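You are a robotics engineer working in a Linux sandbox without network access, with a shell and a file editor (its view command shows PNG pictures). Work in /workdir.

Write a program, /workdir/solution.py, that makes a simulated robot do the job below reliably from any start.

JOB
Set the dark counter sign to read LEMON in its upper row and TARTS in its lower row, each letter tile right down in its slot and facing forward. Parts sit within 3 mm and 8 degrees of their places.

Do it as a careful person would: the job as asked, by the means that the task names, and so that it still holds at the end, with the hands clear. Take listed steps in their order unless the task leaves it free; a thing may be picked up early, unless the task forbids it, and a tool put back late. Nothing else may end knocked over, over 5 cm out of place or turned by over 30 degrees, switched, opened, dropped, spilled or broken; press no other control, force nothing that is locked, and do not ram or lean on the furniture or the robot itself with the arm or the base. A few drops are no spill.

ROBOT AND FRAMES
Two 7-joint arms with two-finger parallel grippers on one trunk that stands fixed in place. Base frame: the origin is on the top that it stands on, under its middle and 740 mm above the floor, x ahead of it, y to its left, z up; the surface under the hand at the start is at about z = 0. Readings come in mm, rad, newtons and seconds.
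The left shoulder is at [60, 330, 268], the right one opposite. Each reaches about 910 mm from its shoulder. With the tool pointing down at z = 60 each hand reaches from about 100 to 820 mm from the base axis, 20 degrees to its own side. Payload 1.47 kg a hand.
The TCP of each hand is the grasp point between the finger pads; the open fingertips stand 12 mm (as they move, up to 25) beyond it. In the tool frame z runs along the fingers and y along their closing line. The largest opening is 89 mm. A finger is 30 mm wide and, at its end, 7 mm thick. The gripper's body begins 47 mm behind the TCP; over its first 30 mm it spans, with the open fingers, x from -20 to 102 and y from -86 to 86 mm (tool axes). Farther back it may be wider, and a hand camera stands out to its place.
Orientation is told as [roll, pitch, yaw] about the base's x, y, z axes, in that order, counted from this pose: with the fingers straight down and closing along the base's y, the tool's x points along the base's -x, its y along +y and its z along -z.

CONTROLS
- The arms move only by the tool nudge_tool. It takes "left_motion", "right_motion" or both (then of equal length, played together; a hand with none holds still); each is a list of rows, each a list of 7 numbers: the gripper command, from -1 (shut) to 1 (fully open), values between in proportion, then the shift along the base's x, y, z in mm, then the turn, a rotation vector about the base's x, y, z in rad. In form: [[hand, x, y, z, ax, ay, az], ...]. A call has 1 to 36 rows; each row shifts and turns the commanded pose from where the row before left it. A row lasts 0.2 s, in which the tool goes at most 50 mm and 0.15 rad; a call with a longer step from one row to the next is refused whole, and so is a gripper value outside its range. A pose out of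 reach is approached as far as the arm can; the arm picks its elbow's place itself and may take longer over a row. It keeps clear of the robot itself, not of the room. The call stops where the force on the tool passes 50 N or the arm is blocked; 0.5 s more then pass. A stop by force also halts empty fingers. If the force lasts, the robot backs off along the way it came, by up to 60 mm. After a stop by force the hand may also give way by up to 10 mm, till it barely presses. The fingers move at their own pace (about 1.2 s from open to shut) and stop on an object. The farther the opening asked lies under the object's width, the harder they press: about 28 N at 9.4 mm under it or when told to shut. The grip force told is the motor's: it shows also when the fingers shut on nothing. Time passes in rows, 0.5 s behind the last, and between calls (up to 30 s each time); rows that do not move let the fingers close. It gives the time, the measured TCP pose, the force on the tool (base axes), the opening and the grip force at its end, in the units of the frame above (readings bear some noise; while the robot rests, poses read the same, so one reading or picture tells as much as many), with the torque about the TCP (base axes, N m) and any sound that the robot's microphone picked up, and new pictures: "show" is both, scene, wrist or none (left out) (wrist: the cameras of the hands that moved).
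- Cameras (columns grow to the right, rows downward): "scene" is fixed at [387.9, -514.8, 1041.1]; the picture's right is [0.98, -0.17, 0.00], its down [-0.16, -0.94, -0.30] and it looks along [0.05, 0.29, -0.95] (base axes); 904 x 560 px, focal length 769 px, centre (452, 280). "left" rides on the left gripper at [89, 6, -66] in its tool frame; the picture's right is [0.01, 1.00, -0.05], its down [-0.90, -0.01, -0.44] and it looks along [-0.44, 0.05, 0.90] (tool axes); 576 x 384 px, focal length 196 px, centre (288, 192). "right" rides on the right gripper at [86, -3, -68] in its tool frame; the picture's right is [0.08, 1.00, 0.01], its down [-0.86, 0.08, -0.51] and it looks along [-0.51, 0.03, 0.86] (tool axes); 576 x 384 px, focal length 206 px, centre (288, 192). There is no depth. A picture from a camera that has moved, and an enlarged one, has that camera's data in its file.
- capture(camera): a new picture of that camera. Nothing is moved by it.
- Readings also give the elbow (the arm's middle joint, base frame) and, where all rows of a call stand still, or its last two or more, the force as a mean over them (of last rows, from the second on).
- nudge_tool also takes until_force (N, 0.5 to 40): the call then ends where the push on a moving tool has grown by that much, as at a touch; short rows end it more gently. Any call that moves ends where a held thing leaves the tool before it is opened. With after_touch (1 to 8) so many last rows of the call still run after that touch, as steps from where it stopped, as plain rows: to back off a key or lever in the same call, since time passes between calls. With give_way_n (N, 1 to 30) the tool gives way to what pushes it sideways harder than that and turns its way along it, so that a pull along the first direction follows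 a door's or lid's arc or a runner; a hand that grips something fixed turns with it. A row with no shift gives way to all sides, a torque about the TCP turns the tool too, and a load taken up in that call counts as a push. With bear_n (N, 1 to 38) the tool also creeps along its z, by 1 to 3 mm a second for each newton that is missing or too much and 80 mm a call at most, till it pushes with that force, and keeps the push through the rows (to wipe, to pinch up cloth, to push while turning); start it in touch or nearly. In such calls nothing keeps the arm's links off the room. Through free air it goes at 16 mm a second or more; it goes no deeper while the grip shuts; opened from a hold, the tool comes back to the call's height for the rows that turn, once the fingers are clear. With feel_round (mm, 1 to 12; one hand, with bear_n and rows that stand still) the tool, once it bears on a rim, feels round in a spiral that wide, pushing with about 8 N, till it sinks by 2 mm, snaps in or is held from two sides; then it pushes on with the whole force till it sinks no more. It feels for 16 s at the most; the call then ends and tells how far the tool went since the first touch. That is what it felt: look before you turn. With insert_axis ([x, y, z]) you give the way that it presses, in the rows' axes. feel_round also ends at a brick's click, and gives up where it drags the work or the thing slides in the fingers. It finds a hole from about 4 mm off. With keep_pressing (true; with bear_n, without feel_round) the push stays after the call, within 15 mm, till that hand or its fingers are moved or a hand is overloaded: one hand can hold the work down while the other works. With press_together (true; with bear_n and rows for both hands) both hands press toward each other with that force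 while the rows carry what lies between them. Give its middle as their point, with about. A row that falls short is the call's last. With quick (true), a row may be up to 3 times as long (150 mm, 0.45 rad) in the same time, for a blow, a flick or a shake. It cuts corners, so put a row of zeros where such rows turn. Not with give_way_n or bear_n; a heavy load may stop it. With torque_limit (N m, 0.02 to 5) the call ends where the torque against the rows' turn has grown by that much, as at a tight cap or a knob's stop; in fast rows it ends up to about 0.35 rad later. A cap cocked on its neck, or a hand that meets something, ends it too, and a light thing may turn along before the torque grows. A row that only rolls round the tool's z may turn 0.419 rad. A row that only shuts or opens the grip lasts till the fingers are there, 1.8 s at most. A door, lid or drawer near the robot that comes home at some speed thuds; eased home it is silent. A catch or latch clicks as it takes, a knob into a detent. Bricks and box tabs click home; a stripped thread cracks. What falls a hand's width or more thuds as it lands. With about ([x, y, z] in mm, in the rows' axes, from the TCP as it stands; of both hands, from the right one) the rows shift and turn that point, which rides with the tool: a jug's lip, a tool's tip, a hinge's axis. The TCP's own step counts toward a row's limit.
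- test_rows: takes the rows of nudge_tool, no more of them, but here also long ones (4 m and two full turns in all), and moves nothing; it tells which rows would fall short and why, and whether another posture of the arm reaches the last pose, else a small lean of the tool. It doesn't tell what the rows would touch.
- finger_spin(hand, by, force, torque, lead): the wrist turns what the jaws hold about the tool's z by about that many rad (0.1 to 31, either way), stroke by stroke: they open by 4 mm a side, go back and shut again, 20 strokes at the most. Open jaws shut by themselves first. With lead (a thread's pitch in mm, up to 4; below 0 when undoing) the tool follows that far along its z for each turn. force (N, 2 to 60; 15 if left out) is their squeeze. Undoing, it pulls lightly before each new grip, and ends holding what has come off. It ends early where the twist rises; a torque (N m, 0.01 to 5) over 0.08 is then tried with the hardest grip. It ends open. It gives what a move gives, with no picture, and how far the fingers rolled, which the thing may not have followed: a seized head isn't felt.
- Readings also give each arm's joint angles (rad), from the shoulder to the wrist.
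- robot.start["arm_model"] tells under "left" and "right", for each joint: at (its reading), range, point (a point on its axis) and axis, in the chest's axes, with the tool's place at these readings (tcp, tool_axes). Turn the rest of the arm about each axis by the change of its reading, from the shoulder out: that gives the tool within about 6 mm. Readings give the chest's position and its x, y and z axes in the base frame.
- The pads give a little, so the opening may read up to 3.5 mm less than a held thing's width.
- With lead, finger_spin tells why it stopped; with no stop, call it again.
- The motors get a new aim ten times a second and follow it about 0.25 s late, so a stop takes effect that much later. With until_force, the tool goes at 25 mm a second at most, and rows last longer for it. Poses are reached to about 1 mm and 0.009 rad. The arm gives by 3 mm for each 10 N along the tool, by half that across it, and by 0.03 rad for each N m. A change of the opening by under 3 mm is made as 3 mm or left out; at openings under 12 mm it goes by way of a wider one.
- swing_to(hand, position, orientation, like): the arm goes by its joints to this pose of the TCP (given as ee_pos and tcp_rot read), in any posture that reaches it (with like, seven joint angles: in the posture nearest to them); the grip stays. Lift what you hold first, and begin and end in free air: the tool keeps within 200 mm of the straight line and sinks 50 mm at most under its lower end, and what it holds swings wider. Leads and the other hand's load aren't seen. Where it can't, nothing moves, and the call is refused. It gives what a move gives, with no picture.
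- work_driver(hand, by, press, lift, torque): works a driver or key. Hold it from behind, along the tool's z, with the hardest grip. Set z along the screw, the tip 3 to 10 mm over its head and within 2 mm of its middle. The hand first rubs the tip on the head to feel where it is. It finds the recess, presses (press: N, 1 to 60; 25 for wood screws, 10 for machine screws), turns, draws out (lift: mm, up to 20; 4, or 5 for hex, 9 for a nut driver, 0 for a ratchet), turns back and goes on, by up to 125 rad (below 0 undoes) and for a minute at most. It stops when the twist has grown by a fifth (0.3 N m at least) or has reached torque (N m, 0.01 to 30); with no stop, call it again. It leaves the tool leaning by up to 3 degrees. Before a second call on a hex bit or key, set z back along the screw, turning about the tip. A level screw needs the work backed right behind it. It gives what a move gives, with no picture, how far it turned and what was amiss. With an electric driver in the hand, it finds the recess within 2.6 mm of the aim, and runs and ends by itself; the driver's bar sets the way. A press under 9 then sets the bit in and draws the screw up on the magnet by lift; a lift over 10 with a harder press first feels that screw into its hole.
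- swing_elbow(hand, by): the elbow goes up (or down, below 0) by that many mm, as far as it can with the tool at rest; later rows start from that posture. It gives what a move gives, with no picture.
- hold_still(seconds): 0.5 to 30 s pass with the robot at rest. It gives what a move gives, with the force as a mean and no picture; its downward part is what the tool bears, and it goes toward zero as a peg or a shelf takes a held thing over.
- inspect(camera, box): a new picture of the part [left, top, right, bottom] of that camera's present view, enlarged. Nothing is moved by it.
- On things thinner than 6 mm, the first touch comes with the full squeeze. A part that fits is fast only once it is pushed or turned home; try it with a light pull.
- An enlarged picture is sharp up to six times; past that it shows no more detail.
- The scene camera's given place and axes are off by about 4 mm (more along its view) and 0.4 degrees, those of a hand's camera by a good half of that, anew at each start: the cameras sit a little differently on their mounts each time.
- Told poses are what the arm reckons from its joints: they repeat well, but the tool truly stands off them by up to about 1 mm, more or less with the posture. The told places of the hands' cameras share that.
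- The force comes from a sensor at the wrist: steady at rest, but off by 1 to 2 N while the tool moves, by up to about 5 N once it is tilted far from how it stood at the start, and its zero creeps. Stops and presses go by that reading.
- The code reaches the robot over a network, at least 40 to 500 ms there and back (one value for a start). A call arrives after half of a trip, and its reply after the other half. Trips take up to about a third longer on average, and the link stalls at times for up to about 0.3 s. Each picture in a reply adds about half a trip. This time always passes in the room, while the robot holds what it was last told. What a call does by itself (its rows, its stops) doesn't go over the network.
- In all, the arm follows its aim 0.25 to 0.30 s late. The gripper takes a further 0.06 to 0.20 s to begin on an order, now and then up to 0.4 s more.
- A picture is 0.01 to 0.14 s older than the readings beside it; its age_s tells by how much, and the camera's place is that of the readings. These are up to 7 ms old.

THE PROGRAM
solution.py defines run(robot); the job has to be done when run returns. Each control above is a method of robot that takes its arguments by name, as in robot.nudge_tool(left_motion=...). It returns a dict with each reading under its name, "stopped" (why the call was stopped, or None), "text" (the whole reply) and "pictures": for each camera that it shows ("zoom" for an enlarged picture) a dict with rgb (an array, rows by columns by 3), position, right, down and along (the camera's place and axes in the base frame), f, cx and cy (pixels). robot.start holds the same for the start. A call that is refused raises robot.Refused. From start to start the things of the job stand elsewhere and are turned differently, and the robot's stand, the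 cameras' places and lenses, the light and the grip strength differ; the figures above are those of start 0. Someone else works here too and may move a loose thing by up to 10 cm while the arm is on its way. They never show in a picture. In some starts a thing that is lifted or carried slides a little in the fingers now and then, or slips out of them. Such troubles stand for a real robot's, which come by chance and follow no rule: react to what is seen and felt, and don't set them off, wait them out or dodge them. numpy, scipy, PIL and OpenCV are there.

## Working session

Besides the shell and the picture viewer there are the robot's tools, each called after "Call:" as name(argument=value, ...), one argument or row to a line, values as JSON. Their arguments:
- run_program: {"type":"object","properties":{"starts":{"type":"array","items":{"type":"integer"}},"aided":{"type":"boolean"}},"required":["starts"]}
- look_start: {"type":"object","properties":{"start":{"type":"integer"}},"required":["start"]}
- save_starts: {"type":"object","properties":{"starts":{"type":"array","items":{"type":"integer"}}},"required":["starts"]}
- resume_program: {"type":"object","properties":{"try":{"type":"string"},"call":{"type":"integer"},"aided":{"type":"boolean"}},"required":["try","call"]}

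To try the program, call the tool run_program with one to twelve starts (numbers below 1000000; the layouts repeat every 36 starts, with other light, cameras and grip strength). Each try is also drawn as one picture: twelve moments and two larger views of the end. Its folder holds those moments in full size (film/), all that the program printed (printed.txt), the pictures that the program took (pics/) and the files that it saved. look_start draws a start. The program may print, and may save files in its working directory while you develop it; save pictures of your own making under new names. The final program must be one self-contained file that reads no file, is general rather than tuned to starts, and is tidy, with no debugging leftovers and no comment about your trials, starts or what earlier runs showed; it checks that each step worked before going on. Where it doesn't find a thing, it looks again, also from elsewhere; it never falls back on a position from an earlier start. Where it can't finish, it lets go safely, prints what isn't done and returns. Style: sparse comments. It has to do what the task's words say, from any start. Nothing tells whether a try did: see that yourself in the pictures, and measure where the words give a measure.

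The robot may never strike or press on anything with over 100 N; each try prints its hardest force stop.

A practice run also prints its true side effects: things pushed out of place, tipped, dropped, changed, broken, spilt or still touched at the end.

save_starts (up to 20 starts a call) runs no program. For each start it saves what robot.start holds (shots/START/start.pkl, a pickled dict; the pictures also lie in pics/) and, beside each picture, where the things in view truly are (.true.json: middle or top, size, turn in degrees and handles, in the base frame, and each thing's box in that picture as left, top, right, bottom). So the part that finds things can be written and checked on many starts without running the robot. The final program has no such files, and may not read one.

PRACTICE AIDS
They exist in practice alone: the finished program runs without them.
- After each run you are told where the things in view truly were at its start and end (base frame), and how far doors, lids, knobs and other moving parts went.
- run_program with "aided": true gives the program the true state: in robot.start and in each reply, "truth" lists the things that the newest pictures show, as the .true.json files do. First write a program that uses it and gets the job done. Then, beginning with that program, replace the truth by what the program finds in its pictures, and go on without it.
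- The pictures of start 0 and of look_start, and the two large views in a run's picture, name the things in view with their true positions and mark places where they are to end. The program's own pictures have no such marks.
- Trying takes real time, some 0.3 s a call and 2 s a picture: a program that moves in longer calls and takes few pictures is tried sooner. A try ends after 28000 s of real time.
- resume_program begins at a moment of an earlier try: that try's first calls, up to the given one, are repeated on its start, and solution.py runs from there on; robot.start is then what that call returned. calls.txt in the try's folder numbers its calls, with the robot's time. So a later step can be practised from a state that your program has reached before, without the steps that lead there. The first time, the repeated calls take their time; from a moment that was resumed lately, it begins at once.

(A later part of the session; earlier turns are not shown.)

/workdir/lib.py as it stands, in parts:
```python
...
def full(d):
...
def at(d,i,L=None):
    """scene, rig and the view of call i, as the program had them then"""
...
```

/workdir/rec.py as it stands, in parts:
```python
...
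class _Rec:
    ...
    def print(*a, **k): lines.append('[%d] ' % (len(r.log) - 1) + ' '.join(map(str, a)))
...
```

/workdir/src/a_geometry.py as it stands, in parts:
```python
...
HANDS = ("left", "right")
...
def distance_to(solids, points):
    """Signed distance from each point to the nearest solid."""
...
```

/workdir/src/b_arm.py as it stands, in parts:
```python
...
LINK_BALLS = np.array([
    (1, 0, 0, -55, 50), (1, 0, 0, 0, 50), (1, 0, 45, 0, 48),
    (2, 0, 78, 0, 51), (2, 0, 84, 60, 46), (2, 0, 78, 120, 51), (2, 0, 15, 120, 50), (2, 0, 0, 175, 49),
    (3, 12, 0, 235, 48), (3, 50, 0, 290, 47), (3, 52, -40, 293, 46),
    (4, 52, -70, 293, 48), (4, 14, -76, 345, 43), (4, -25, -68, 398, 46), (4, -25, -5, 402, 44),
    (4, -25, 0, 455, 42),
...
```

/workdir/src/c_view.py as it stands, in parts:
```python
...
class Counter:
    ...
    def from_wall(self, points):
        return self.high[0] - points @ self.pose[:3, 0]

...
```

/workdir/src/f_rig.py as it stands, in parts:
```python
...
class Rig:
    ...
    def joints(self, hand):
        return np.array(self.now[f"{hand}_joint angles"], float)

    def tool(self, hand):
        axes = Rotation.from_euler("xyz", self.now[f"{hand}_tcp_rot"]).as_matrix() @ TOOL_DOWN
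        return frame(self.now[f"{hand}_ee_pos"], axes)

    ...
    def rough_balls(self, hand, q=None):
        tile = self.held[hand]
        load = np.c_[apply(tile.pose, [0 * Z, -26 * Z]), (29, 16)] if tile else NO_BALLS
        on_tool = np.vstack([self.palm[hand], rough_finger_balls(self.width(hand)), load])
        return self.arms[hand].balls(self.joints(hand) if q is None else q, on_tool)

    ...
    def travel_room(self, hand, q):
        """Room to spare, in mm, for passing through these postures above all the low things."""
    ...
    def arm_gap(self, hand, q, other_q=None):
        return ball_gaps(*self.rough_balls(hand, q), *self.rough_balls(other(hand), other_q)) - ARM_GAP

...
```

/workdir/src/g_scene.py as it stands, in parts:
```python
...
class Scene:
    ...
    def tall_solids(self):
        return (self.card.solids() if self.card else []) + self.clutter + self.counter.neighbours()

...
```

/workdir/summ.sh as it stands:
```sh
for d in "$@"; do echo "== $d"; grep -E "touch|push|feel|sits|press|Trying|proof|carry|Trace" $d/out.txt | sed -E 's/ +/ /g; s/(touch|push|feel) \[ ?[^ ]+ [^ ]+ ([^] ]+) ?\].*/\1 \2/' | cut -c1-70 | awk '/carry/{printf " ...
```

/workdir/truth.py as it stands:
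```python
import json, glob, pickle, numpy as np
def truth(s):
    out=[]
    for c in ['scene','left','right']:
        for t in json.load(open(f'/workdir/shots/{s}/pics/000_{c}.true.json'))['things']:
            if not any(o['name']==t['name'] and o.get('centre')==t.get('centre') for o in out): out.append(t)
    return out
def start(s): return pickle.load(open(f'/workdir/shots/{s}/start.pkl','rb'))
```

Call:
run_program(
  starts=[5,9,15,17,18,21],
  aided=true,
)

```text
start 5: the program ran to its end; ended at 1628 s after 832 calls; force stops 0; side effects: none; picture: runs/022_start5/film.png
truly, at the start (base frame, mm): counter sign middle [213.0, -234.0, 20.0], turned -108.0 degrees; letter t tile middle [413.0, -570.0, 21.0], turned -34.0 degrees; letter a tile middle [104.0, 144.0, 62.0], turned 133.0 degrees; letter r tile middle [496.0, -432.0, 62.0], turned 106.0 degrees; letter t tile middle [472.0, -347.0, 62.0], turned -74.0 degrees; letter s tile middle [267.0, -390.0, 21.0], turned 53.0 degrees; letter l tile middle [9.0, 87.0, 21.0], turned 107.0 degrees; letter e tile middle [433.0, -404.0, 33.0], turned 105.0 degrees; letter m tile middle [164.0, 79.0, 62.0], turned 133.0 degrees; letter o tile middle [96.0, 76.0, 33.0], turned -47.0 degrees; letter n tile middle [114.0, -90.0, 21.0], turned 35.0 degrees; letter u tile middle [507.0, -475.0, 62.0], turned -74.0 degrees; letter p tile middle [484.0, -390.0, 62.0], turned -74.0 degrees; letter block middle [463.0, -418.0, 20.0], turned -74.0 degrees; sign card middle [620.0, -255.0, 86.0], turned -78.0 degrees; letter h tile middle [194.0, 46.0, 62.0], turned -47.0 degrees
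truly, at the end (base frame, mm): counter sign middle [214.0, -243.0, 20.0], turned -107.0 degrees; letter t tile middle [217.0, -151.0, 33.0], turned -107.0 degrees; letter a tile middle [204.0, -193.0, 33.0], turned -107.0 degrees; letter r tile middle [191.0, -236.0, 33.0], turned -107.0 degrees; letter t tile middle [178.0, -278.0, 33.0], turned -107.0 degrees; letter s tile middle [164.0, -321.0, 35.0], turned -109.0 degrees; letter l tile middle [267.0, -166.0, 62.0], turned -107.0 degrees; letter e tile middle [254.0, -208.0, 62.0], turned -107.0 degrees; letter m tile middle [241.0, -251.0, 62.0], turned -107.0 degrees; letter o tile middle [227.0, -293.0, 62.0], turned -107.0 degrees; letter n tile middle [214.0, -336.0, 62.0], turned -107.0 degrees; letter h tile middle [194.0, 46.0, 62.0], turned -47.0 degrees; letter c tile middle [134.0, 112.0, 62.0], turned -47.0 degrees; letter block middle [128.0, 76.0, 20.0], turned -47.0 degrees; letter p tile middle [483.0, -390.0, 62.0], turned -75.0 degrees; letter block middle [462.0, -419.0, 20.0], turned -75.0 degrees
[104] surveyed 14 168.7
[129] Trying again: the other arm cannot make way
[145] Trying again: a move ended early: the arm fell short
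[208] surveyed 15 371.0
[232] Trying again: the other arm cannot make way
[287] surveyed 14 540.8
[287] Trying again: the other arm cannot make way
[287] Trying again: the other arm cannot make way
[329] Trying again: the other arm cannot make way
[329] Trying again: the other arm cannot make way
[329] Trying again: the other arm cannot make way
[387] surveyed 14 763.2
[387] Trying again: the other arm cannot make way
[387] Trying again: the other arm cannot make way
[387] Trying again: the other arm cannot make way
[448] surveyed 14 890.8
[448] Trying again: the other arm cannot make way
[448] Trying again: the other arm cannot make way
[832] The sign reads LEMON TARTS.
[832] calls 833 pics 241 real 1677 cpu 353

start 9: the program ran to its end; ended at 477 s after 164 calls; force stops 0; side effects: none; picture: runs/022_start9/film.png
truly, at the start (base frame, mm): counter sign middle [380.0, -25.0, 18.0], turned -137.0 degrees; letter t tile middle [472.0, -386.0, 19.0], turned 27.0 degrees; letter a tile middle [176.0, 152.0, 60.0], turned 129.0 degrees; letter r tile middle [164.0, 85.0, 31.0], turned -50.0 degrees; letter t tile middle [404.0, -319.0, 19.0], turned 125.0 degrees; letter s tile middle [348.0, -191.0, 19.0], turned 177.0 degrees; letter l tile middle [89.0, 195.0, -1.0], turned 9.0 degrees; letter e tile middle [499.0, -249.0, 60.0], turned 145.0 degrees; letter m tile middle [426.0, -200.0, 60.0], turned 145.0 degrees; letter o tile middle [232.0, 84.0, 60.0], turned -50.0 degrees; letter n tile middle [247.0, -21.0, 19.0], turned 126.0 degrees; letter p tile middle [462.0, -225.0, 60.0], turned -35.0 degrees; letter h tile middle [260.0, 50.0, 60.0], turned -51.0 degrees; letter u tile middle [535.0, -274.0, 60.0], turned -35.0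 degrees; letter block middle [465.0, -260.0, 18.0], turned -35.0 degrees; letter c tile middle [204.0, 118.0, 60.0], turned -51.0 degrees
truly, at the end (base frame, mm): counter sign middle [380.0, -25.0, 18.0], turned -137.0 degrees; letter t tile middle [472.0, -386.0, 19.0], turned 27.0 degrees; letter a tile middle [176.0, 152.0, 60.0], turned 129.0 degrees; letter r tile middle [164.0, 85.0, 31.0], turned -50.0 degrees; letter t tile middle [404.0, -319.0, 19.0], turned 125.0 degrees; letter s tile middle [348.0, -191.0, 19.0], turned 177.0 degrees; letter l tile middle [-200.0, 120.0, -1.0], turned 0.0 degrees; letter e tile middle [499.0, -249.0, 60.0], turned 145.0 degrees; letter m tile middle [426.0, -200.0, 60.0], turned 145.0 degrees; letter o tile middle [232.0, 84.0, 60.0], turned -50.0 degrees; letter n tile middle [247.0, -21.0, 19.0], turned 126.0 degrees
[69] surveyed 14 125.1
[93] Trying again: the other arm cannot make way
[93] Trying again: the other arm cannot make way
[143] Trying again: a tile is not seen where it should be
[146] Trying again: the sign is not to be seen
[149] Trying again: the sign is not to be seen
[152] Trying again: the sign is not to be seen
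[155] Trying again: the sign is not to be seen
[158] Trying again: the sign is not to be seen
[161] Trying again: the sign is not to be seen
[164] Trying again: the sign is not to be seen
[164] Not set: L (letter 1 of LEMON), E (letter 2 of LEMON), M (letter 3 of LEMON), O (letter 4 of LEMON), N (letter 5 of LEMON), T (letter 1 of TARTS
[164] calls 165 pics 78 real 792 cpu 407

start 15: the program ran to its end; ended at 1342 s after 616 calls; force stops 0; side effects: none; picture: runs/022_start15/film.png
truly, at the start (base frame, mm): counter sign middle [512.0, 26.0, 17.0], turned -83.0 degrees; letter t tile middle [803.0, -103.0, 18.0], turned 99.0 degrees; letter a tile middle [113.0, 116.0, 59.0], turned 180.0 degrees; letter r tile middle [689.0, 72.0, 59.0], turned -10.0 degrees; letter t tile middle [686.0, -113.0, 18.0], turned -174.0 degrees; letter s tile middle [629.0, -142.0, 18.0], turned 78.0 degrees; letter l tile middle [85.0, 6.0, 18.0], turned -129.0 degrees; letter e tile middle [202.0, 115.0, 59.0], turned 180.0 degrees; letter m tile middle [776.0, 58.0, 59.0], turned 170.0 degrees; letter o tile middle [157.0, 63.0, 30.0], turned 0.0 degrees; letter n tile middle [275.0, 14.0, 18.0], turned 40.0 degrees; letter h tile middle [246.0, 115.0, 59.0], turned 0.0 degrees; letter c tile middle [158.0, 115.0, 59.0], turned 0.0 degrees; letter block middle [180.0, 87.0, 17.0], turned 0.0 degrees; letter p tile middle [732.0, 65.0, 59.0], turned -10.0 degrees; sign card middle [775.0, 196.0, 84.0], turned -10.0 degrees
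truly, at the end (base frame, mm): counter sign middle [511.0, 26.0, 17.0], turned -83.0 degrees; letter t tile middle [493.0, -21.0, 30.0], turned -83.0 degrees; letter a tile middle [482.0, 67.0, 30.0], turned -83.0 degrees; letter r tile middle [487.0, 23.0, 30.0], turned -83.0 degrees; letter t tile middle [476.0, 111.0, 30.0], turned -83.0 degrees; letter s tile middle [498.0, -65.0, 30.0], turned -83.0 degrees; letter l tile middle [528.0, 117.0, 59.0], turned -83.0 degrees; letter e tile middle [351.0, -100.0, 18.0], turned 45.0 degrees; letter m tile middle [776.0, 58.0, 59.0], turned 170.0 degrees; letter o tile middle [157.0, 63.0, 30.0], turned 0.0 degrees; letter n tile middle [275.0, 14.0, 18.0], turned 40.0 degrees; letter p tile middle [732.0, 65.0, 59.0], turned -10.0 degrees; sign card middle [775.0, 196.0, 84.0], turned -10.0 degrees; letter h tile middle [246.0, 115.0, 59.0], turned 0.0 degrees; letter u tile middle [820.0, 50.0, 59.0], turned -10.0 degrees; letter block middle [750.0, 34.0, 17.0], turned -10.0 degrees
ot look round: the other arm is too near
[88] surveyed 14 160.2
[208] Trying again: the other arm cannot make way
[380] Trying again: the tile seems to have slid in the fingers
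[411] Trying again: the other arm cannot make way
[411] Trying again: the other arm cannot make way
[411] Trying again: the other arm cannot make way
[475] surveyed 13 995.2
[475] Trying again: the other arm cannot make way
[475] Trying again: the other arm cannot make way
[475] Trying again: the other arm cannot make way
[536] surveyed 13 1143.8
[536] Trying again: the other arm cannot make way
[536] Trying again: the other arm cannot make way
[536] Trying again: the other arm cannot make way
[597] surveyed 13 1279.2
[597] Trying again: the other arm cannot make way
[616] Not set: E (letter 2 of LEMON), M (letter 3 of LEMON), O (letter 4 of LEMON), N (letter 5 of LEMON).
[616] calls 617 pics 193 real 1467 cpu 304

start 17: the program ran to its end; ended at 549 s after 275 calls; force stops 0; side effects: none; picture: runs/022_start17/film.png
truly, at the start (base frame, mm): counter sign middle [248.0, -327.0, 20.0], turned -33.0 degrees; letter t tile middle [67.0, -672.0, 21.0], turned -57.0 degrees; letter a tile middle [223.0, -42.0, 62.0], turned 80.0 degrees; letter r tile middle [253.0, -493.0, 62.0], turned -110.0 degrees; letter t tile middle [76.0, -534.0, 21.0], turned 98.0 degrees; letter s tile middle [55.0, -434.0, 21.0], turned -114.0 degrees; letter l tile middle [184.0, 150.0, 1.0], turned 16.0 degrees; letter e tile middle [179.0, 10.0, 33.0], turned 80.0 degrees; letter m tile middle [238.0, 45.0, 62.0], turned 80.0 degrees; letter o tile middle [223.0, -575.0, 62.0], turned -110.0 degrees; lid middle [609.0, 93.0, 156.0], turned -49.0 degrees; letter c tile middle [230.0, 1.0, 62.0], turned -100.0 degrees; letter h tile middle [215.0, -85.0, 62.0], turned -100.0 degrees; glass storage jar middle [609.0, 93.0, 74.0], turned -49.0 degrees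; letter u tile middle [208.0, -617.0, 62.0], turned -110.0 degrees; letter block middle [199.0, -15.0, 20.0], turned -100.0 degrees
truly, at the end (base frame, mm): counter sign middle [248.0, -327.0, 20.0], turned -33.0 degrees; letter t tile middle [67.0, -672.0, 21.0], turned -57.0 degrees; letter a tile middle [223.0, -42.0, 62.0], turned 80.0 degrees; letter r tile middle [253.0, -493.0, 62.0], turned -110.0 degrees; letter t tile middle [76.0, -534.0, 21.0], turned 98.0 degrees; letter s tile middle [55.0, -434.0, 21.0], turned -114.0 degrees; letter l tile middle [376.0, 0.0, 21.0], turned 0.0 degrees; letter e tile middle [179.0, 10.0, 33.0], turned 80.0 degrees; letter m tile middle [238.0, 45.0, 62.0], turned 80.0 degrees; letter o tile middle [223.0, -575.0, 62.0], turned -110.0 degrees; letter n tile middle [203.0, -187.0, 21.0], turned 122.0 degrees; letter c tile middle [230.0, 1.0, 62.0], turned -100.0 degrees; letter h tile middle [215.0, -85.0, 62.0], turned -100.0 degrees; letter block middle [199.0, -15.0, 20.0], turned -100.0 degrees; glass storage jar middle [609.0, 93.0, 74.0], turned -49.0 degrees; letter u tile middle [208.0, -617.0, 62.0], turned -110.0 degrees
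[82] surveyed 14 126.3
[163] Trying again: the other arm cannot make way
[163] Trying again: the other arm cannot make way
[163] Trying again: the other arm cannot make way
[194] surveyed 13 350.1
[194] Trying again: the other arm cannot make way
[194] Trying again: the other arm cannot make way
[194] Trying again: the other arm cannot make way
[221] surveyed 13 411.4
[221] Trying again: the other arm cannot make way
[221] Trying again: the other arm cannot make way
[221] Trying again: the other arm cannot make way
[257] surveyed 15 488.7
[257] Trying again: the other arm cannot make way
[275] Not set: L (letter 1 of LEMON), E (letter 2 of LEMON), M (letter 3 of LEMON), O (letter 4 of LEMON), N (letter 5 of LEMON), T (letter 1 of TARTS
[275] calls 276 pics 116 real 724 cpu 186

start 18: the program ran to its end; ended at 1615 s after 953 calls; force stops 0; side effects: none; picture: runs/022_start18/film.png
truly, at the start (base frame, mm): counter sign middle [320.0, -136.0, 17.0], turned -157.0 degrees; letter t tile middle [303.0, -557.0, 18.0], turned 12.0 degrees; letter a tile middle [169.0, 61.0, 58.0], turned -115.0 degrees; letter r tile middle [490.0, -311.0, 58.0], turned -102.0 degrees; letter t tile middle [431.0, -343.0, 30.0], turned 78.0 degrees; letter s tile middle [279.0, -318.0, 18.0], turned 102.0 degrees; letter l tile middle [195.0, 240.0, -2.0], turned -25.0 degrees; letter e tile middle [206.0, 140.0, 58.0], turned -115.0 degrees; letter m tile middle [141.0, 122.0, 30.0], turned 65.0 degrees; letter o tile middle [472.0, -396.0, 58.0], turned -102.0 degrees; letter p tile middle [481.0, -354.0, 58.0], turned -102.0 degrees; letter block middle [449.0, -369.0, 17.0], turned -102.0 degrees; letter u tile middle [462.0, -439.0, 58.0],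 turned -102.0 degrees; letter c tile middle [188.0, 100.0, 58.0], turned -115.0 degrees; sign card middle [687.0, -261.0, 84.0], turned -82.0 degrees; letter h tile middle [151.0, 21.0, 58.0], turned -115.0 degrees
truly, at the end (base frame, mm): counter sign middle [318.0, -135.0, 17.0], turned -157.0 degrees; letter t tile middle [389.0, -78.0, 30.0], turned -157.0 degrees; letter a tile middle [349.0, -96.0, 30.0], turned -157.0 degrees; letter r tile middle [309.0, -113.0, 30.0], turned -157.0 degrees; letter t tile middle [269.0, -131.0, 30.0], turned -157.0 degrees; letter s tile middle [228.0, -148.0, 30.0], turned -157.0 degrees; letter l tile middle [410.0, -126.0, 58.0], turned -156.0 degrees; letter e tile middle [369.0, -143.0, 58.0], turned -157.0 degrees; letter m tile middle [329.0, -160.0, 58.0], turned -157.0 degrees; letter o tile middle [289.0, -177.0, 58.0], turned -157.0 degrees; letter n tile middle [81.0, -18.0, -2.0], turned 121.0 degrees; letter h tile middle [151.0, 21.0, 58.0], turned -115.0 degrees; letter c tile middle [188.0, 100.0, 58.0], turned -115.0 degrees; letter u tile middle [462.0, -439.0, 58.0], turned -102.0 degrees; letter block middle [153.0, 92.0, 17.0], turned -115.0 degrees; letter p tile middle [481.0, -354.0, 58.0], turned -102.0 degrees
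grasp is found for the remaining tiles
[521] surveyed 14 800.4
[521] Trying again: no grasp is found for the remaining tiles
[578] surveyed 14 908.8
[578] Trying again: no grasp is found for the remaining tiles
[627] surveyed 14 1000.2
[627] Trying again: no grasp is found for the remaining tiles
[679] surveyed 14 1103.5
[679] Trying again: no grasp is found for the remaining tiles
[732] surveyed 14 1203.5
[732] Trying again: no grasp is found for the remaining tiles
[789] surveyed 14 1313.8
[789] Trying again: no grasp is found for the remaining tiles
[840] surveyed 14 1402.5
[840] Trying again: no grasp is found for the remaining tiles
[899] surveyed 14 1512.4
[899] Trying again: no grasp is found for the remaining tiles
[953] surveyed 14 1614.8
[953] Trying again: no grasp is found for the remaining tiles
[953] Not set: N (letter 5 of LEMON).
[953] calls 954 pics 332 real 1729 cpu 502

start 21: the program ran to its end; ended at 974 s after 560 calls; force stops 0; side effects: none; picture: runs/022_start21/film.png
truly, at the start (base frame, mm): counter sign middle [389.0, 112.0, 21.0], turned 26.0 degrees; letter t tile middle [30.0, -108.0, 22.0], turned 39.0 degrees; letter a tile middle [206.0, -93.0, 63.0], turned -148.0 degrees; letter r tile middle [281.0, -45.0, 63.0], turned 33.0 degrees; letter t tile middle [96.0, 58.0, 22.0], turned -151.0 degrees; letter s tile middle [202.0, 63.0, 12.0], turned -48.0 degrees; letter l tile middle [693.0, 375.0, 22.0], turned -147.0 degrees; letter e tile middle [630.0, 143.0, 34.0], turned -149.0 degrees; letter m tile middle [706.0, 189.0, 34.0], turned 31.0 degrees; letter o tile middle [771.0, 167.0, 63.0], turned -147.0 degrees; letter n tile middle [695.0, 121.0, 63.0], turned -149.0 degrees; sign card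 middle [418.0, -159.0, 96.0], turned -166.0 degrees; letter p tile middle [244.0, -69.0, 63.0], turned -147.0 degrees; letter u tile middle [169.0, -117.0, 63.0], turned -147.0 degrees; letter block middle [210.0, -58.0, 21.0], turned -147.0 degrees; letter h tile middle [657.0, 98.0, 63.0], turned -149.0 degrees
truly, at the end (base frame, mm): counter sign middle [385.0, 111.0, 21.0], turned 27.0 degrees; letter t tile middle [436.0, 109.0, 34.0], turned 27.0 degrees; letter a tile middle [356.0, 69.0, 34.0], turned 27.0 degrees; letter r tile middle [396.0, 89.0, 34.0], turned 27.0 degrees; letter t tile middle [317.0, 49.0, 34.0], turned 27.0 degrees; letter s tile middle [475.0, 130.0, 34.0], turned 27.0 degrees; letter l tile middle [293.0, 95.0, 63.0], turned 27.0 degrees; letter e tile middle [333.0, 115.0, 63.0], turned 27.0 degrees; letter m tile middle [372.0, 135.0, 63.0], turned 27.0 degrees; letter o tile middle [412.0, 156.0, 63.0], turned 25.0 degrees; letter n tile middle [452.0, 176.0, 63.0], turned 26.0 degrees; sign card middle [418.0, -159.0, 96.0], turned -166.0 degrees; lid middle [-135.0, -638.0, 196.0], turned -141.0 degrees; letter p tile middle [244.0, -69.0, 63.0], turned -147.0 degrees; letter h tile middle [657.0, 98.0, 63.0], turned -149.0 degrees; soya drink carton middle [-135.0, -638.0, 96.0], turned -141.0 degrees
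[98] surveyed 14 144.8
[153] Trying again: no free way for the arm
[167] Trying again: no free way for the arm
[560] The sign reads LEMON TARTS.
[560] calls 561 pics 147 real 1049 cpu 172
```

```bash
cd /workdir && sh summ.sh runs/022_start{5,15,18,21} | grep -v "make way$" | cut -c1-200; cat src/b_arm.py | sed -n 1,169p
```

```text
== runs/022_start5

[129]S ! a move ended early: the arm fell short touch 9.7 push 8.3 feel 6.9 ! the other arm cannot make way ! the other arm cannot make way ! the other arm cannot make way press 6.8 press 1.3
[301]T touch 8.4 push 4.6 ! the other arm cannot make way ! the other arm cannot make way ! the other arm cannot make way ! the other arm cannot make way ! the other arm cannot make way ! the other ar
[470]R touch 9.9 push 5.9 press 0.1
[518]O touch 10.3 push 1.6 press 0.3
[568]T touch 7.9 push 4.4 press -0.0
[623]L touch 8.2 push -0. sits 3.63 0.8 1.1
[667]E touch 8.7 push -0.1 sits 3.46 0.8 1.7
[698]A touch 8. push -0.2 sits 3.54 -0.2 0.0
[733]N touch 9.3 push 5.6 press 0.1
[790]M touch 7.7 push -1. sits 3.57 0.2 0.6 proofread TSROTLEANM
== runs/022_start15

[104]None
[130]None
[163]L touch 9.2 push 1.4 sits 3.77 0.5 0.0
[199]A ! the other arm cannot make way touch 8.8 push 4.8 press -1.3
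[251]T touch 7.9 push 4.9 press -1.5
[303]R touch 9.7 push 1.5 sits 3.52 1.0 1.1
[336]S touch 8.7 push 0.4 sits 3.68 0.5 -0.6
[365]T ! the tile seems to have slid in the fingers touch 8.4 push 0.3 sits 3.52 0.5 0.0
== runs/022_start18

[92]L touch 7. push -0.4 sits 3.78 0.8 -0.6
[129]R touch 9. push 4.9 press -0.5
[184]A touch 8.7 push 5.8 press -1.4
[228]T touch 8.1 push 0.6 sits 3.56 0.5 1.1
[257]S touch 7.7 push 4.8 press -0.3
[302]T touch 6. push -1.4 sits 3.58 0.5 0.0
[331]M touch 8.3 push 5.5 press -1.2
[388]E touch 7.8 push -0.5 sits 3.57 0.0 0.6
[418]O touch 8.2 push -0.5 sits 3.53 1.2 4.6 press -0.5 ! no grasp is found for the remaining tiles ! no grasp is found for the remaining tiles ! no grasp is found for the remaining tiles ! no grasp i
== runs/022_start21

[130]S
[153]S ! no free way for the arm
[153]S ! no free way for the arm touch 9.7 push 7.7 feel 3.9 press 0.5
[213]T touch 7.7 push -0.8 sits 3.8 1.0 1.1
[246]T touch 7.8 push 0.3 sits 3.74 2.2 1.1 press 0.5
[292]A touch 9.3 push 0.5 sits 3.68 1.2 1.7
[323]R touch 8.7 push 0.2 sits 3.66 0.8 2.3
[351]O touch 8.4 push 8. feel 3.9 press 0.1
[404]M touch 7.3 push -1.5 sits 3.52 -0.2 1.7
[434]N touch 8.6 push 5.4 press -0.0
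[478]E touch 9.1 push 0.7 sits 3.58 -0.5 -1.1
[507]L touch 8.6 push 4.1 press 0.6 proofread STTAROMNEL


# ---------------------------------------------------------------- the robot's own shape

# Balls (link, x, y, z, radius) about the right shoulder, with all joints at zero; the left arm mirrors them.
LINK_BALLS = np.array([
    (1, 0, 0, -55, 50), (1, 0, 0, 0, 50), (1, 0, 45, 0, 48),
    (2, 0, 78, 0, 51), (2, 0, 84, 60, 46), (2, 0, 78, 120, 51), (2, 0, 15, 120, 50), (2, 0, 0, 175, 49),
    (3, 12, 0, 235, 48), (3, 50, 0, 290, 47), (3, 52, -40, 293, 46),
    (4, 52, -70, 293, 48), (4, 14, -76, 345, 43), (4, -25, -68, 398, 46), (4, -25, -5, 402, 44),
    (4, -25, 0, 455, 42),
    (5, -25, -8, 505, 40), (5, -25, -45, 545, 35), (5, -25, -68, 590, 35), (5, -25, -58, 635, 43),
    (6, -25, -5, 635, 44), (6, -65, 0, 640, 44), (6, -101, 0, 600, 45), (6, -101, 0, 665, 42),
    (6, -101, 0, 715, 54)], float)


def tip_reach(width):
    """How far the fingertips stand beyond the TCP: they swing on 55 mm links."""
    return np.sqrt(55.0 ** 2 - (width / 2 - 9) ** 2) - 29.8


def finger_balls(width):
    tip, pad = tip_reach(width), width / 2
    plate = grid(np.linspace(-11.5, 11.5, 5), [pad + 3.5], tip - np.linspace(3.5, 38, 7), [3.7])
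    ends = grid((-14.5, 14.5), (pad + 1, pad + 6), [tip - 0.5], [0.6])
    back = grid((-8, 0, 8), [pad + 9], tip - np.linspace(16, 40, 4), [4.7])
    pivot, joint = np.array([35.0, -91.0]), np.array([pad + 26, tip - 61])
    along = unit(joint - pivot)
    bend = pivot + 42 * along + 18 * np.array([along[1], -along[0]])
    links = [(0, y, z, 10.5) for y, z in
             ((pad + 10, tip - 47), (pad + 18, tip - 55), joint - (1, 1), (joint + bend) / 2, bend, (bend + pivot) / 2)]
    one = np.vstack([plate, ends, back, links])
    return np.vstack([one, one * (1, -1, 1, 1)])


def rough_finger_balls(width):
    tip, pad = tip_reach(width), width / 2
    return np.array([(0, s * y, z, r) for s in (-1, 1) for y, z, r in
                     ((pad + 4, tip - 10, 19), (pad + 10, tip - 38, 20), (pad + 25, tip - 72, 22))])


def palm_balls(lens):
    front = grid([0], np.linspace(-32, 32, 4), [-64], [23])
    middle = grid([0], (-22, 0, 22), [-90], [32])
    back = grid([0], (-13, 13), [-125], [41])
    case = grid([-45], [0], (-108, -90), [22])
    camera = [(*(lens + (5, 0, -9)), 22), (*(lens * 0.75 + (4, 0, -42)), 14), (*(lens * 0.5 + (8, 0, -72)), 14)]
    return np.vstack([front, middle, back, case, camera])


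def hand_solids(tool, width):
    tip, pad = tip_reach(width), width / 2
    solids = [box(tool, (-22, -52, -150), (22, 52, -46)), box(tool, (-38, -52, -150), (38, 52, -85))]
    for s in (-1, 1):
        solids += [box(tool, (-16, s * pad, tip - 44), (16, s * (pad + 7), tip)),
                   box(tool, (-13, s * (pad + 6), tip - 44), (13, s * (pad + 14), tip - 10)),
                   box(tool, (-11, s * (pad + 2), -95), (11, s * (pad + 22), tip - 38)),
                   box(tool, (-11, s * 10, -95), (11, s * (pad + 44), tip - 48))]
    return solids


def trunk_solids():
    """The mast between the arms: its foot, its plate and its leaning post."""
    origin = frame()
    post = frame((-8, 0, 105), turn(-0.255 * Y))
    return [box(origin, (-56, -56, -12), (56, 56, 46), 56), box(origin, (-45, -42, 40), (45, 42, 88), 30),
            box(origin, (-112, -28, 85), (74, 28, 111), 6), box(post, (-20, -17, 0), (20, 17, 900), 12)]


class Arm:
    """Kinematics of one arm; joint vectors may come in batches."""

    def __init__(self, model, chest):
        self.limits = np.array(model["range"], float)
        T, axes, points = frame(chest), [], []
        for at, point, axis in zip(model["at"], model["point"], unit(np.array(model["axis"], float))):
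            axes.append(T[:3, :3] @ axis)
            points.append(apply(T, [point])[0])
            T = T @ frame(point, turn(-at * axis)) @ frame(-np.array(point))
        self.axes, self.points = np.array(axes), np.array(points)
        self.tool = T @ frame(model["tcp"], turn(turn_of(np.array(model["tool_axes"]).T)))
        self.shoulder = self.points[0]
        self.signs = np.sign(self.axes.sum(1))
        self.bulk = LINK_BALLS[:, 1:4] * (1, -np.sign(self.shoulder[1]), 1) + self.shoulder
        self.skews = [np.cross(np.eye(3), a) for a in self.axes]
        foot = frame(self.shoulder * (1, 1, 0))
        self.base = [box(foot, (-48, -48, 0), (48, 48, 215), 48), box(foot, (-64, -64, -12), (64, 64, 16), 64),
                     box(foot, (-94, -78, -12), (76, 78, 2)), box(foot, (-100, -25, 0), (0, 25, 65))]

    def links(self, q):
        q = np.atleast_2d(q)
        out = [frame(np.zeros((len(q), 3)))]
        for i, K in enumerate(self.skews):
            R = np.eye(3) + np.sin(q[:, i, None, None]) * K + (1 - np.cos(q[:, i, None, None])) * (K @ K)
            out.append(out[-1] @ frame(self.points[i] - R @ self.points[i], R))
        return np.stack(out, 1)

    def pose(self, q):
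        T = self.links(q)[:, 7] @ self.tool
        return T if np.ndim(q) == 2 else T[0]

    def balls(self, q, on_tool):
        """Centres (n, balls, 3) and radii of the links' balls, then of those given in the tool frame."""
        links = self.links(q)
        own = links[:, LINK_BALLS[:, 0].astype(int)]
        centres = np.einsum("nkij,kj->nki", own[..., :3, :3], self.bulk) + own[..., :3, 3]
        tool = apply(links[:, 7] @ self.tool, on_tool[:, :3])
        return np.concatenate([centres, tool], 1), np.r_[LINK_BALLS[:, 4], on_tool[:, 3]]

    def follow(self, goals, q, rounds=30, clamp=False):
        """Least joint motion from q to the goals, and whether each was reached."""
        q = np.array(q, float, ndmin=2)
        goals = np.broadcast_to(goals, (len(q), 4, 4))
        busy = np.arange(len(q))
        for _ in range(rounds):
            links = self.links(q[busy])
            tool = links[:, 7] @ self.tool
            error = np.c_[(goals[busy, :3, 3] - tool[:, :3, 3]) / 300,
                          turn_of(goals[busy, :3, :3] @ tool[:, :3, :3].swapaxes(1, 2))]
            far = norm(error) > 3e-4
            busy, links, tool, error = busy[far], links[far, :7], tool[far], error[far]
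            if not len(busy):
                break
            axes = np.einsum("nkij,kj->nki", links[..., :3, :3], self.axes)
            points = np.einsum("nkij,kj->nki", links[..., :3, :3], self.points) + links[..., :3, 3]
            Jt = np.concatenate([np.cross(axes, tool[:, None, :3, 3] - points) / 300, axes], 2)
            step = (Jt @ np.linalg.solve(Jt.swapaxes(1, 2) @ Jt + 1e-3 * np.eye(6), error[..., None]))[..., 0]
            q[busy] += step * np.minimum(1, 0.3 / np.abs(step).max(1))[:, None]
            if clamp:
                q[:, :6] = np.clip(q[:, :6], self.limits[:6, 0] + 0.1, self.limits[:6, 1] - 0.1)
        reached = np.ones(len(q), bool)
        reached[busy] = False
        return q, reached

    def slack(self, q):
        return np.minimum(q - self.limits[:, 0], self.limits[:, 1] - q).min(-1)

    def postures(self, goals, leans=(0.0,)):
        """Postures that reach the goals with the elbow leaning so far aside: (goal index, joints)."""
        goals = np.reshape(goals, (-1, 4, 4))
        index = np.repeat(np.arange(len(goals)), len(leans))
        lean = np.tile(leans, len(goals))
        G = goals[index]
        wrist = G[:, :3, 3] - 247 * G[:, :3, 2] - self.shoulder
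        heading = np.arctan2(wrist[:, 1], wrist[:, 0])
        facing = turn(np.outer(heading, Z))
        wrist = wrist - 76 * unit(np.cross(G[:, :3, 2], facing[:, :, 1]))
        upper, fore, span = 297.7, 351.2, np.clip(norm(wrist), 125, 640)
        rise = np.arctan2(wrist[:, 2], np.sum(wrist * facing[:, :, 0], 1))
        pitch = np.pi / 2 - rise - np.arccos((upper ** 2 + span ** 2 - fore ** 2) / (2 * upper * span)) - 0.177
        elbow = np.pi + 0.4 - np.arccos((upper ** 2 + fore ** 2 - span ** 2) / (2 * upper * fore))
        upper_arm = turn(unit(wrist) * lean[:, None]) @ facing @ turn(np.outer(pitch, Y))
        hand = (upper_arm @ turn(np.outer(elbow, Y))).swapaxes(1, 2) @ G[:, :3, :3] @ self.tool[:3, :3].T
        shoulder, wrist_joints = self._angles(upper_arm), self._angles(hand)
        shoulder = np.where((np.abs(shoulder[0][:, 2]) < np.pi / 2)[:, None], *shoulder)
        seeds = np.vstack([np.c_[shoulder, elbow, w] for w in wrist_joints])
        keep = np.abs(seeds[:, 4]) < 2.2
        index = np.tile(index, 2)[keep]
        q, reached = self.follow(goals[index], seeds[keep] * self.signs, clamp=True)
        q[:, 6] = wrap(q[:, 6])
        good = reached & (self.slack(q) > 0.06)
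        return index[good], q[good]

    @staticmethod
    def _angles(R):
        """Both sets of z-y-z angles of the rotations."""
        a, c = np.arctan2(R[:, 1, 2], R[:, 0, 2]), np.arctan2(R[:, 2, 1], -R[:, 2, 0])
        b = np.arccos(np.clip(R[:, 2, 2], -1, 1))
        return np.c_[a, b, c], np.c_[wrap(a + np.pi), -b, wrap(c + np.pi)]
```

```bash
cd /workdir && cat > t_way.py <<'E'
from lib import *
import sys
def parts(rig,hand,q):
    centres, radii = rig.rough_balls(hand, q); self=rig
    link = np.r_[LINK_BALLS[:, 0], np.full(len(radii) - len(LINK_BALLS), 7)]
    wall = self.scene.counter.from_wall(centres) - radii - np.where(link <= 2, 8, 22)
    moving, outer, inner = link >= 3, link >= 5, link <= 2
    body = distance_to(self.body, centres[:, moving]) - radii[moving]
    return dict(floor=(centres[...,2]-radii).min()-120,things=(distance_to(rig.scene.tall_solids(), centres[:, 8:]) - radii[8:] - 18).min(),wall=wall[:,2:].min(),body=body.min()-16,all=rig.travel_room(hand,q)[0])
if __name__=='__main__':
  for a in sys.argv[1:]:
    d,i=a.split(':'); d='runs/'+d; st,sc,rig,v=at(d,int(i)); print(a,'gap',rig.arm_gap('left',rig.joints('left')).round(),'clutter',[(c[0][:2,3].round(),c[1][0].round()) for c in sc.clutter])
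    for h in HANDS: print('  ',h,rig.joints(h),rig.tool(h)[:3,3].round(),{k:round(x) for k,x in parts(rig,h,rig.joints(h)).items()})
E
python3 t_way.py 022_start5:129 022_start5:232 022_start5:287 022_start9:93 022_start9:146 022_start15:208 022_start15:411 022_start17:163 021_start29:396 022_start21:153
```

```text
022_start5:129 gap [121.] clutter [(array([346., 418.]), np.float64(65.0)), (array([ 355., -871.]), np.float64(65.0)), (array([ 558., -743.]), np.float64(65.0)), (array([ 599., -718.]), np.float64(65.0))]
   left [ 1.06 -0.5   0.48  2.35  0.2   1.45 -0.24] [ 38.  32. 256.] {'floor': 43, 'things': 78, 'wall': 240, 'body': 5, 'all': 5}
   right [-0.98  0.09 -0.05  1.77  0.08  1.54 -0.64] [ 302. -697.  276.] {'floor': 43, 'things': 78, 'wall': 565, 'body': 80, 'all': 43}
022_start5:232 gap [297.] clutter [(array([0., 0.]), np.float64(2000.0))]
   left [ 1.79 -0.73  0.41  2.35  0.41  1.71 -2.53] [-154.  198.  308.] {'floor': 43, 'things': 52, 'wall': 153, 'body': 44, 'all': 14}
   right [ 0.86 -0.59  0.05  2.75 -0.24  1.74  2.83] [ 170. -291.  192.] {'floor': 42, 'things': -61, 'wall': 368, 'body': 14, 'all': -61}
022_start5:287 gap [10.] clutter [(array([0., 0.]), np.float64(2000.0))]
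   left [ 2.56 -0.75  0.01  1.85  0.01  2.04 -2.52] [-98. 234. 496.] {'floor': 43, 'things': 78, 'wall': 119, 'body': 80, 'all': 11}
   right [ 1.76 -0.15  0.06  2.06 -0.24  1.19  1.54] [ -6. 115. 288.] {'floor': 43, 'things': 31, 'wall': 403, 'body': 8, 'all': 8}
022_start9:93 gap [105.] clutter [(array([149., 532.]), np.float64(65.0)), (array([ 779., -493.]), np.float64(65.0)), (array([ 807., -464.]), np.float64(65.0)), (array([ 834., -434.]), np.float64(65.0)), (array([ 861., -405.]), np.float64(65.0)), (array([ 96., 604.]), np.float64(65.0))]
   left [ 2.03 -0.69 -0.3   2.48 -0.15  1.41  0.28] [ 36.  61. 270.] {'floor': 43, 'things': 78, 'wall': 68, 'body': 24, 'all': 22}
   right [-0.12  0.13 -0.01  1.84 -0.21  1.47  0.64] [ 486. -439.  234.] {'floor': 43, 'things': 78, 'wall': 426, 'body': 80, 'all': 43}
022_start9:146 gap [-2.] clutter [(array([0., 0.]), np.float64(2000.0))]
   left [ 2.49 -0.1   0.1   1.75  0.01  1.5  -2.27] [-323.  100.  368.] {'floor': 43, 'things': 78, 'wall': 235, 'body': 43, 'all': 43}
   right [ 1.52  0.89  1.    0.93 -0.36  2.    0.77] [-200.  138.  260.] {'floor': 43, 'things': 6, 'wall': 427, 'body': 25, 'all': 6}
022_start15:208 gap [50.] clutter [(array([-89., 377.]), np.float64(68.0)), (array([1053.,  323.]), np.float64(65.0)), (array([-111.,  419.]), np.float64(65.0))]
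   left [ 1.18  0.12 -0.96  2.15  0.79  0.9  -1.73] [527. 129. 190.] {'floor': 38, 'things': 78, 'wall': 32, 'body': 80, 'all': 32}
   right [-0.26  0.2   1.77  2.17 -0.23  1.02  1.64] [113. 116. 196.] {'floor': 9, 'things': 78, 'wall': 264, 'body': 70, 'all': 9}
022_start15:411 gap [73.] clutter [(array([0., 0.]), np.float64(2000.0))]
   left [ 0.38 -0.1   0.02  1.75  0.    1.49  2.5 ] [471. 156. 368.] {'floor': 43, 'things': 78, 'wall': 2, 'body': 80, 'all': 2}
   right [-0.08  0.13  1.38  2.1  -0.15  1.02  1.38] [202. 115. 196.] {'floor': 9, 'things': -94, 'wall': 260, 'body': 80, 'all': -94}
022_start17:163 gap [226.] clutter [(array([0., 0.]), np.float64(2000.0))]
   left [ 0.84  0.1   0.04  2.01 -0.    1.03  0.88] [374. -49. 197.] {'floor': 9, 'things': -94, 'wall': 156, 'body': 80, 'all': -94}
   right [-1.86 -0.1   0.06  1.75  0.01  1.49 -2.14] [ -41. -765.  368.] {'floor': 43, 'things': 78, 'wall': 420, 'body': 80, 'all': 43}
021_start29:396 gap [43.] clutter [(array([1028.,  370.]), np.float64(65.0)), (array([1129., -148.]), np.float64(65.0)), (array([1095., -107.]), np.float64(65.0)), (array([1025.,  419.]), np.float64(65.0))]
   left [ 0.21 -0.45 -0.    2.1  -0.    1.49  2.51] [396. 261. 358.] {'floor': 43, 'things': 78, 'wall': 536, 'body': 80, 'all': 43}
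   right [ 0.77  0.3   0.05  1.76 -0.04  1.08 -1.74] [441.  69. 192.] {'floor': 37, 'things': 78, 'wall': 63, 'body': 80, 'all': 37}
022_start21:153 gap [230.] clutter [(array([978., 101.]), np.float64(69.0)), (array([943., 126.]), np.float64(65.0))]
   left [-1.53 -0.1  -0.06  1.75 -0.    1.5  -0.51] [ 48. 776. 368.] {'floor': 43, 'things': 78, 'wall': 687, 'body': 80, 'all': 43}
   right [ 2.67  0.88 -0.37  1.14 -0.45  1.92  2.33] [-219.  100.  183.] {'floor': 36, 'things': 50, 'wall': 143, 'body': 40, 'all': 36}
```

```bash
cd /workdir && cat dry.py t_plan.py truth.py | cut -c1-240; ls runs | tr '\n' ' '; grep -n "class Counter" -A75 src/c_view.py
```

```text
# dry run of the survey against a kinematic stand-in that replays the nearest recorded picture
exec(open('lib.py').read())
import sys,time
L=loadlog(sys.argv[1])
class Dry(Fake):
    def __init__(s):
        s.start=L[0][2]; s.now=dict(s.start); s.arms={h:Arm(s.start['arm_model'][h],s.start['chest position']) for h in HANDS}
        s.w={h:[o['pictures'][h] for n,k,o in L if n=='capture' and k['camera']==h] for h in HANDS}; s.z={h:[o['pictures']['zoom'] for n,k,o in L if n=='inspect' and k['camera']==h] for h in HANDS}
    def set(s,h,q):
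        T=s.arms[h].pose(q); s.now={**s.now,'stopped':None,h+'_joint angles':list(q),h+'_ee_pos':T[:3,3],h+'_tcp_rot':Rotation.from_matrix(T[:3,:3]@TOOL_DOWN).as_euler('xyz')}; return s.now
    def swing_to(s,hand,like,**k): return s.set(hand,np.array(like))
    def nudge_tool(s,**k):
        h='left' if 'left_motion' in k else 'right'; q=np.array(s.now[h+'_joint angles'])
        for r in k[h+'_motion']:
            T=s.arms[h].pose(q); q=s.arms[h].follow(frame(T[:3,3]+r[1:4],turn(r[4:])@T[:3,:3]),q)[0][0]
        s.now[h+'_width']=89*(r[0]+1)/2; return s.set(h,q)
    def capture(s,camera): s.w[camera].append(s.w[camera].pop(0)); return {'pictures':{camera:s.w[camera][-1]}}
    def inspect(s,camera,box): s.z[camera].append(s.z[camera].pop(0)); return {'pictures':{'zoom':s.z[camera][-1]}}
scene=Scene(); rig=Rig(Dry(),scene); scout=Scout(rig,scene); t=time.time()
scout.look_round()
try: scout.survey()
except Trouble as e: print(e); scene.measured=True; scout.survey()
print(len(scene.views),len(scene.tiles),time.time()-t); n=[0]
def en(): n[0]+=1; return n[0]>2
scout.read_tiles(en); print(time.time()-t)
exec(open('lib.py').read())
import sys,time
def gd(g): 
    a=g.pose[:3,2]; side=abs(g.pose[0,1])>.5
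    return '%s%d'%('s' if side else 'f',round(np.degrees(np.arctan2(a[1] if side else a[0],-a[2]))))
def trial(sc,rig,name):
    pl=Planner(rig,sc); out=[]
    todo=[(Seat(sc.sign,r,c),WORDS[r][c]) for r in (1,0) for c in range(5)]
    for seat,l in todo:
        t=next((t for t in sc.tiles if t.letter==l and not (t.seat and t.seat.rack is sc.sign)),None)
        if not t: out.append(l+'?'); continue
        t0=time.time(); m=pl.transfer(t,[Goal(seat.pose,seat,0)]); s=''
        if not m:
            m=pl.transfer(t,pl.resting_places(t,RESTS[:1])); s='RELAY '
            if not m: m=pl.transfer(t,pl.resting_places(t,RESTS[1:3]+((turn(np.pi/2*X),TILE_HALF[1]),))); s='RELAY2 '
        out.append('%s %s%s %.0fs'%(l,s,'%s%s %.1f'%(m.hand[0],gd(m.grasp),m.cost) if m else 'NONE %s'%t.pose[:3,3].round(),time.time()-t0))
        t.pose,t.seat=seat.pose,seat
    print(name,' | '.join(out),flush=True)
if __name__=='__main__':
  for d in sys.argv[1:]:
    sc,rig,V,L,S=full(d); sc.find_clutter(); T=[t for t in logtruth(L) if 'tile' in t['name']]
    for t in sc.tiles: t.letter=min(T,key=lambda u:norm(t.pose[:3,3]-u['centre']))['name'][7].upper()
    trial(sc,rig,d)
import json, glob, pickle, numpy as np
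def truth(s):
    out=[]
    for c in ['scene','left','right']:
        for t in json.load(open(f'/workdir/shots/{s}/pics/000_{c}.true.json'))['things']:
            if not any(o['name']==t['name'] and o.get('centre')==t.get('centre') for o in out): out.append(t)
    return out
def start(s): return pickle.load(open(f'/workdir/shots/{s}/start.pkl','rb'))
003_start2 003_start4 005_start33 006_start21 006_start25 006_start9 007_start1 007_start37 008_start0 008_start14 008_start15 008_start17 008_start18 008_start20 008_start21 008_start25 008_start26 008_start29 008_start4 008_start5 009_start0 009_start29 010_start29 011_start29 012_start0 013_start29 014_start0 015_start0 016_start0 017_start29 018_start29 019_start29 020_start0 020_start1 020_start29 021_start0 021_start1 021_start2 021_start29 022_start15 022_start17 022_start18 022_start21 022_start5 022_start9 151:class Counter:
152-    """The green top: a frame whose x points at the wall, and the top's extent in it."""
153-
154-    def __init__(self, views):
155-        step = 6.0
156-        xs, ys = np.arange(-700, 1400, step), np.arange(-1300, 1300, step)
157-        cells = grid(xs, ys, [-4]).reshape(len(xs), len(ys), 3)
158-        green, border = np.zeros((2, len(xs), len(ys)), bool)
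159-        for view in views:
160-            steep = view.eye[2] > 0.3 * norm(cells - view.eye)
161-            seen = sample(view.materials, view.project(cells)) * steep[..., None]
162-            here = ndimage.binary_opening(seen[..., COUNTER] > 0.5, iterations=2)
163-            other = ndimage.binary_opening(seen[..., SEEN] - seen[..., COUNTER] > 0.5, iterations=2)
164-            green |= here
165-            border |= here & ndimage.binary_dilation(other)
166-        labels, _ = ndimage.label(ndimage.binary_dilation(green, iterations=5))
167-        green &= labels == np.argmax(np.bincount(labels[green]))
168-        rim, border = cells[green & ~ndimage.binary_erosion(green)], cells[border & green]
169-        angles = np.radians(np.arange(0, 360, 0.25))
170-        normals = np.c_[np.cos(angles), np.sin(angles), 0 * angles]
171-        outermost = np.sort(rim @ normals.T, axis=0)[-12]
172-        support = np.exp(-np.square((border @ normals.T - outermost + 4) / 10)).sum(0)
173-        sides = np.argmax(support.reshape(4, -1).sum(0)) + 360 * np.arange(4)
174-        long_sides = min((sides[::2], sides[1::2]), key=lambda pair: outermost[pair].sum())
175-        wall = max(long_sides, key=lambda k: self._wall_likeness(views, rim, normals[k]))
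176-        self.pose = frame(axes=turn(angles[wall] * Z))
177-        local = np.sort(rim @ self.pose[:3, :2], axis=0)
178-        self.low, self.high = local[12], local[-12]
179-        depth = border @ self.pose[:3, 0]
180-        self.high[0] = np.median(np.r_[depth[depth > self.high[0] - 25], self.high[0]])
181-
182-    @staticmethod
183-    def _wall_likeness(views, rim, normal):
184-        """The wall is lighter and less red than the floor beyond the opposite rim, and rather ahead than behind."""
185-        along = np.cross(Z, normal)
186-        strip = grid(np.max(rim @ normal) + np.arange(20, 200, 10), np.linspace(min(rim @ along), max(rim @ along), 99))
187-        tones = np.vstack([v.colours_at(strip @ [normal, along]) - v.green for v in views])
188-        red, yellow, light = np.median(tones, axis=0) if len(tones) > 30 else (-0.17, -0.05, -0.2)
189-        return light + 3 * (red - yellow) + 0.6 * normal[0]
190-
191-    def inset(self, points):
192-        """How far the points lie inside the top's rim."""
193-        local = points @ self.pose[:3, :2]
194-        return np.minimum(local - self.low, self.high - local).min(-1)
195-
196-    def from_wall(self, points):
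197-        return self.high[0] - points @ self.pose[:3, 0]
198-
199-    def neighbours(self):
200-        """Room kept for the counters to both sides and for what stands on them."""
201-        return [box(self.pose, (self.low[0], edge + side * gap, -50), (self.high[0], edge + side * 900, top))
202-                for edge, side in ((self.low[1], -1), (self.high[1], 1)) for gap, top in ((0, 40), (130, 260))]
```

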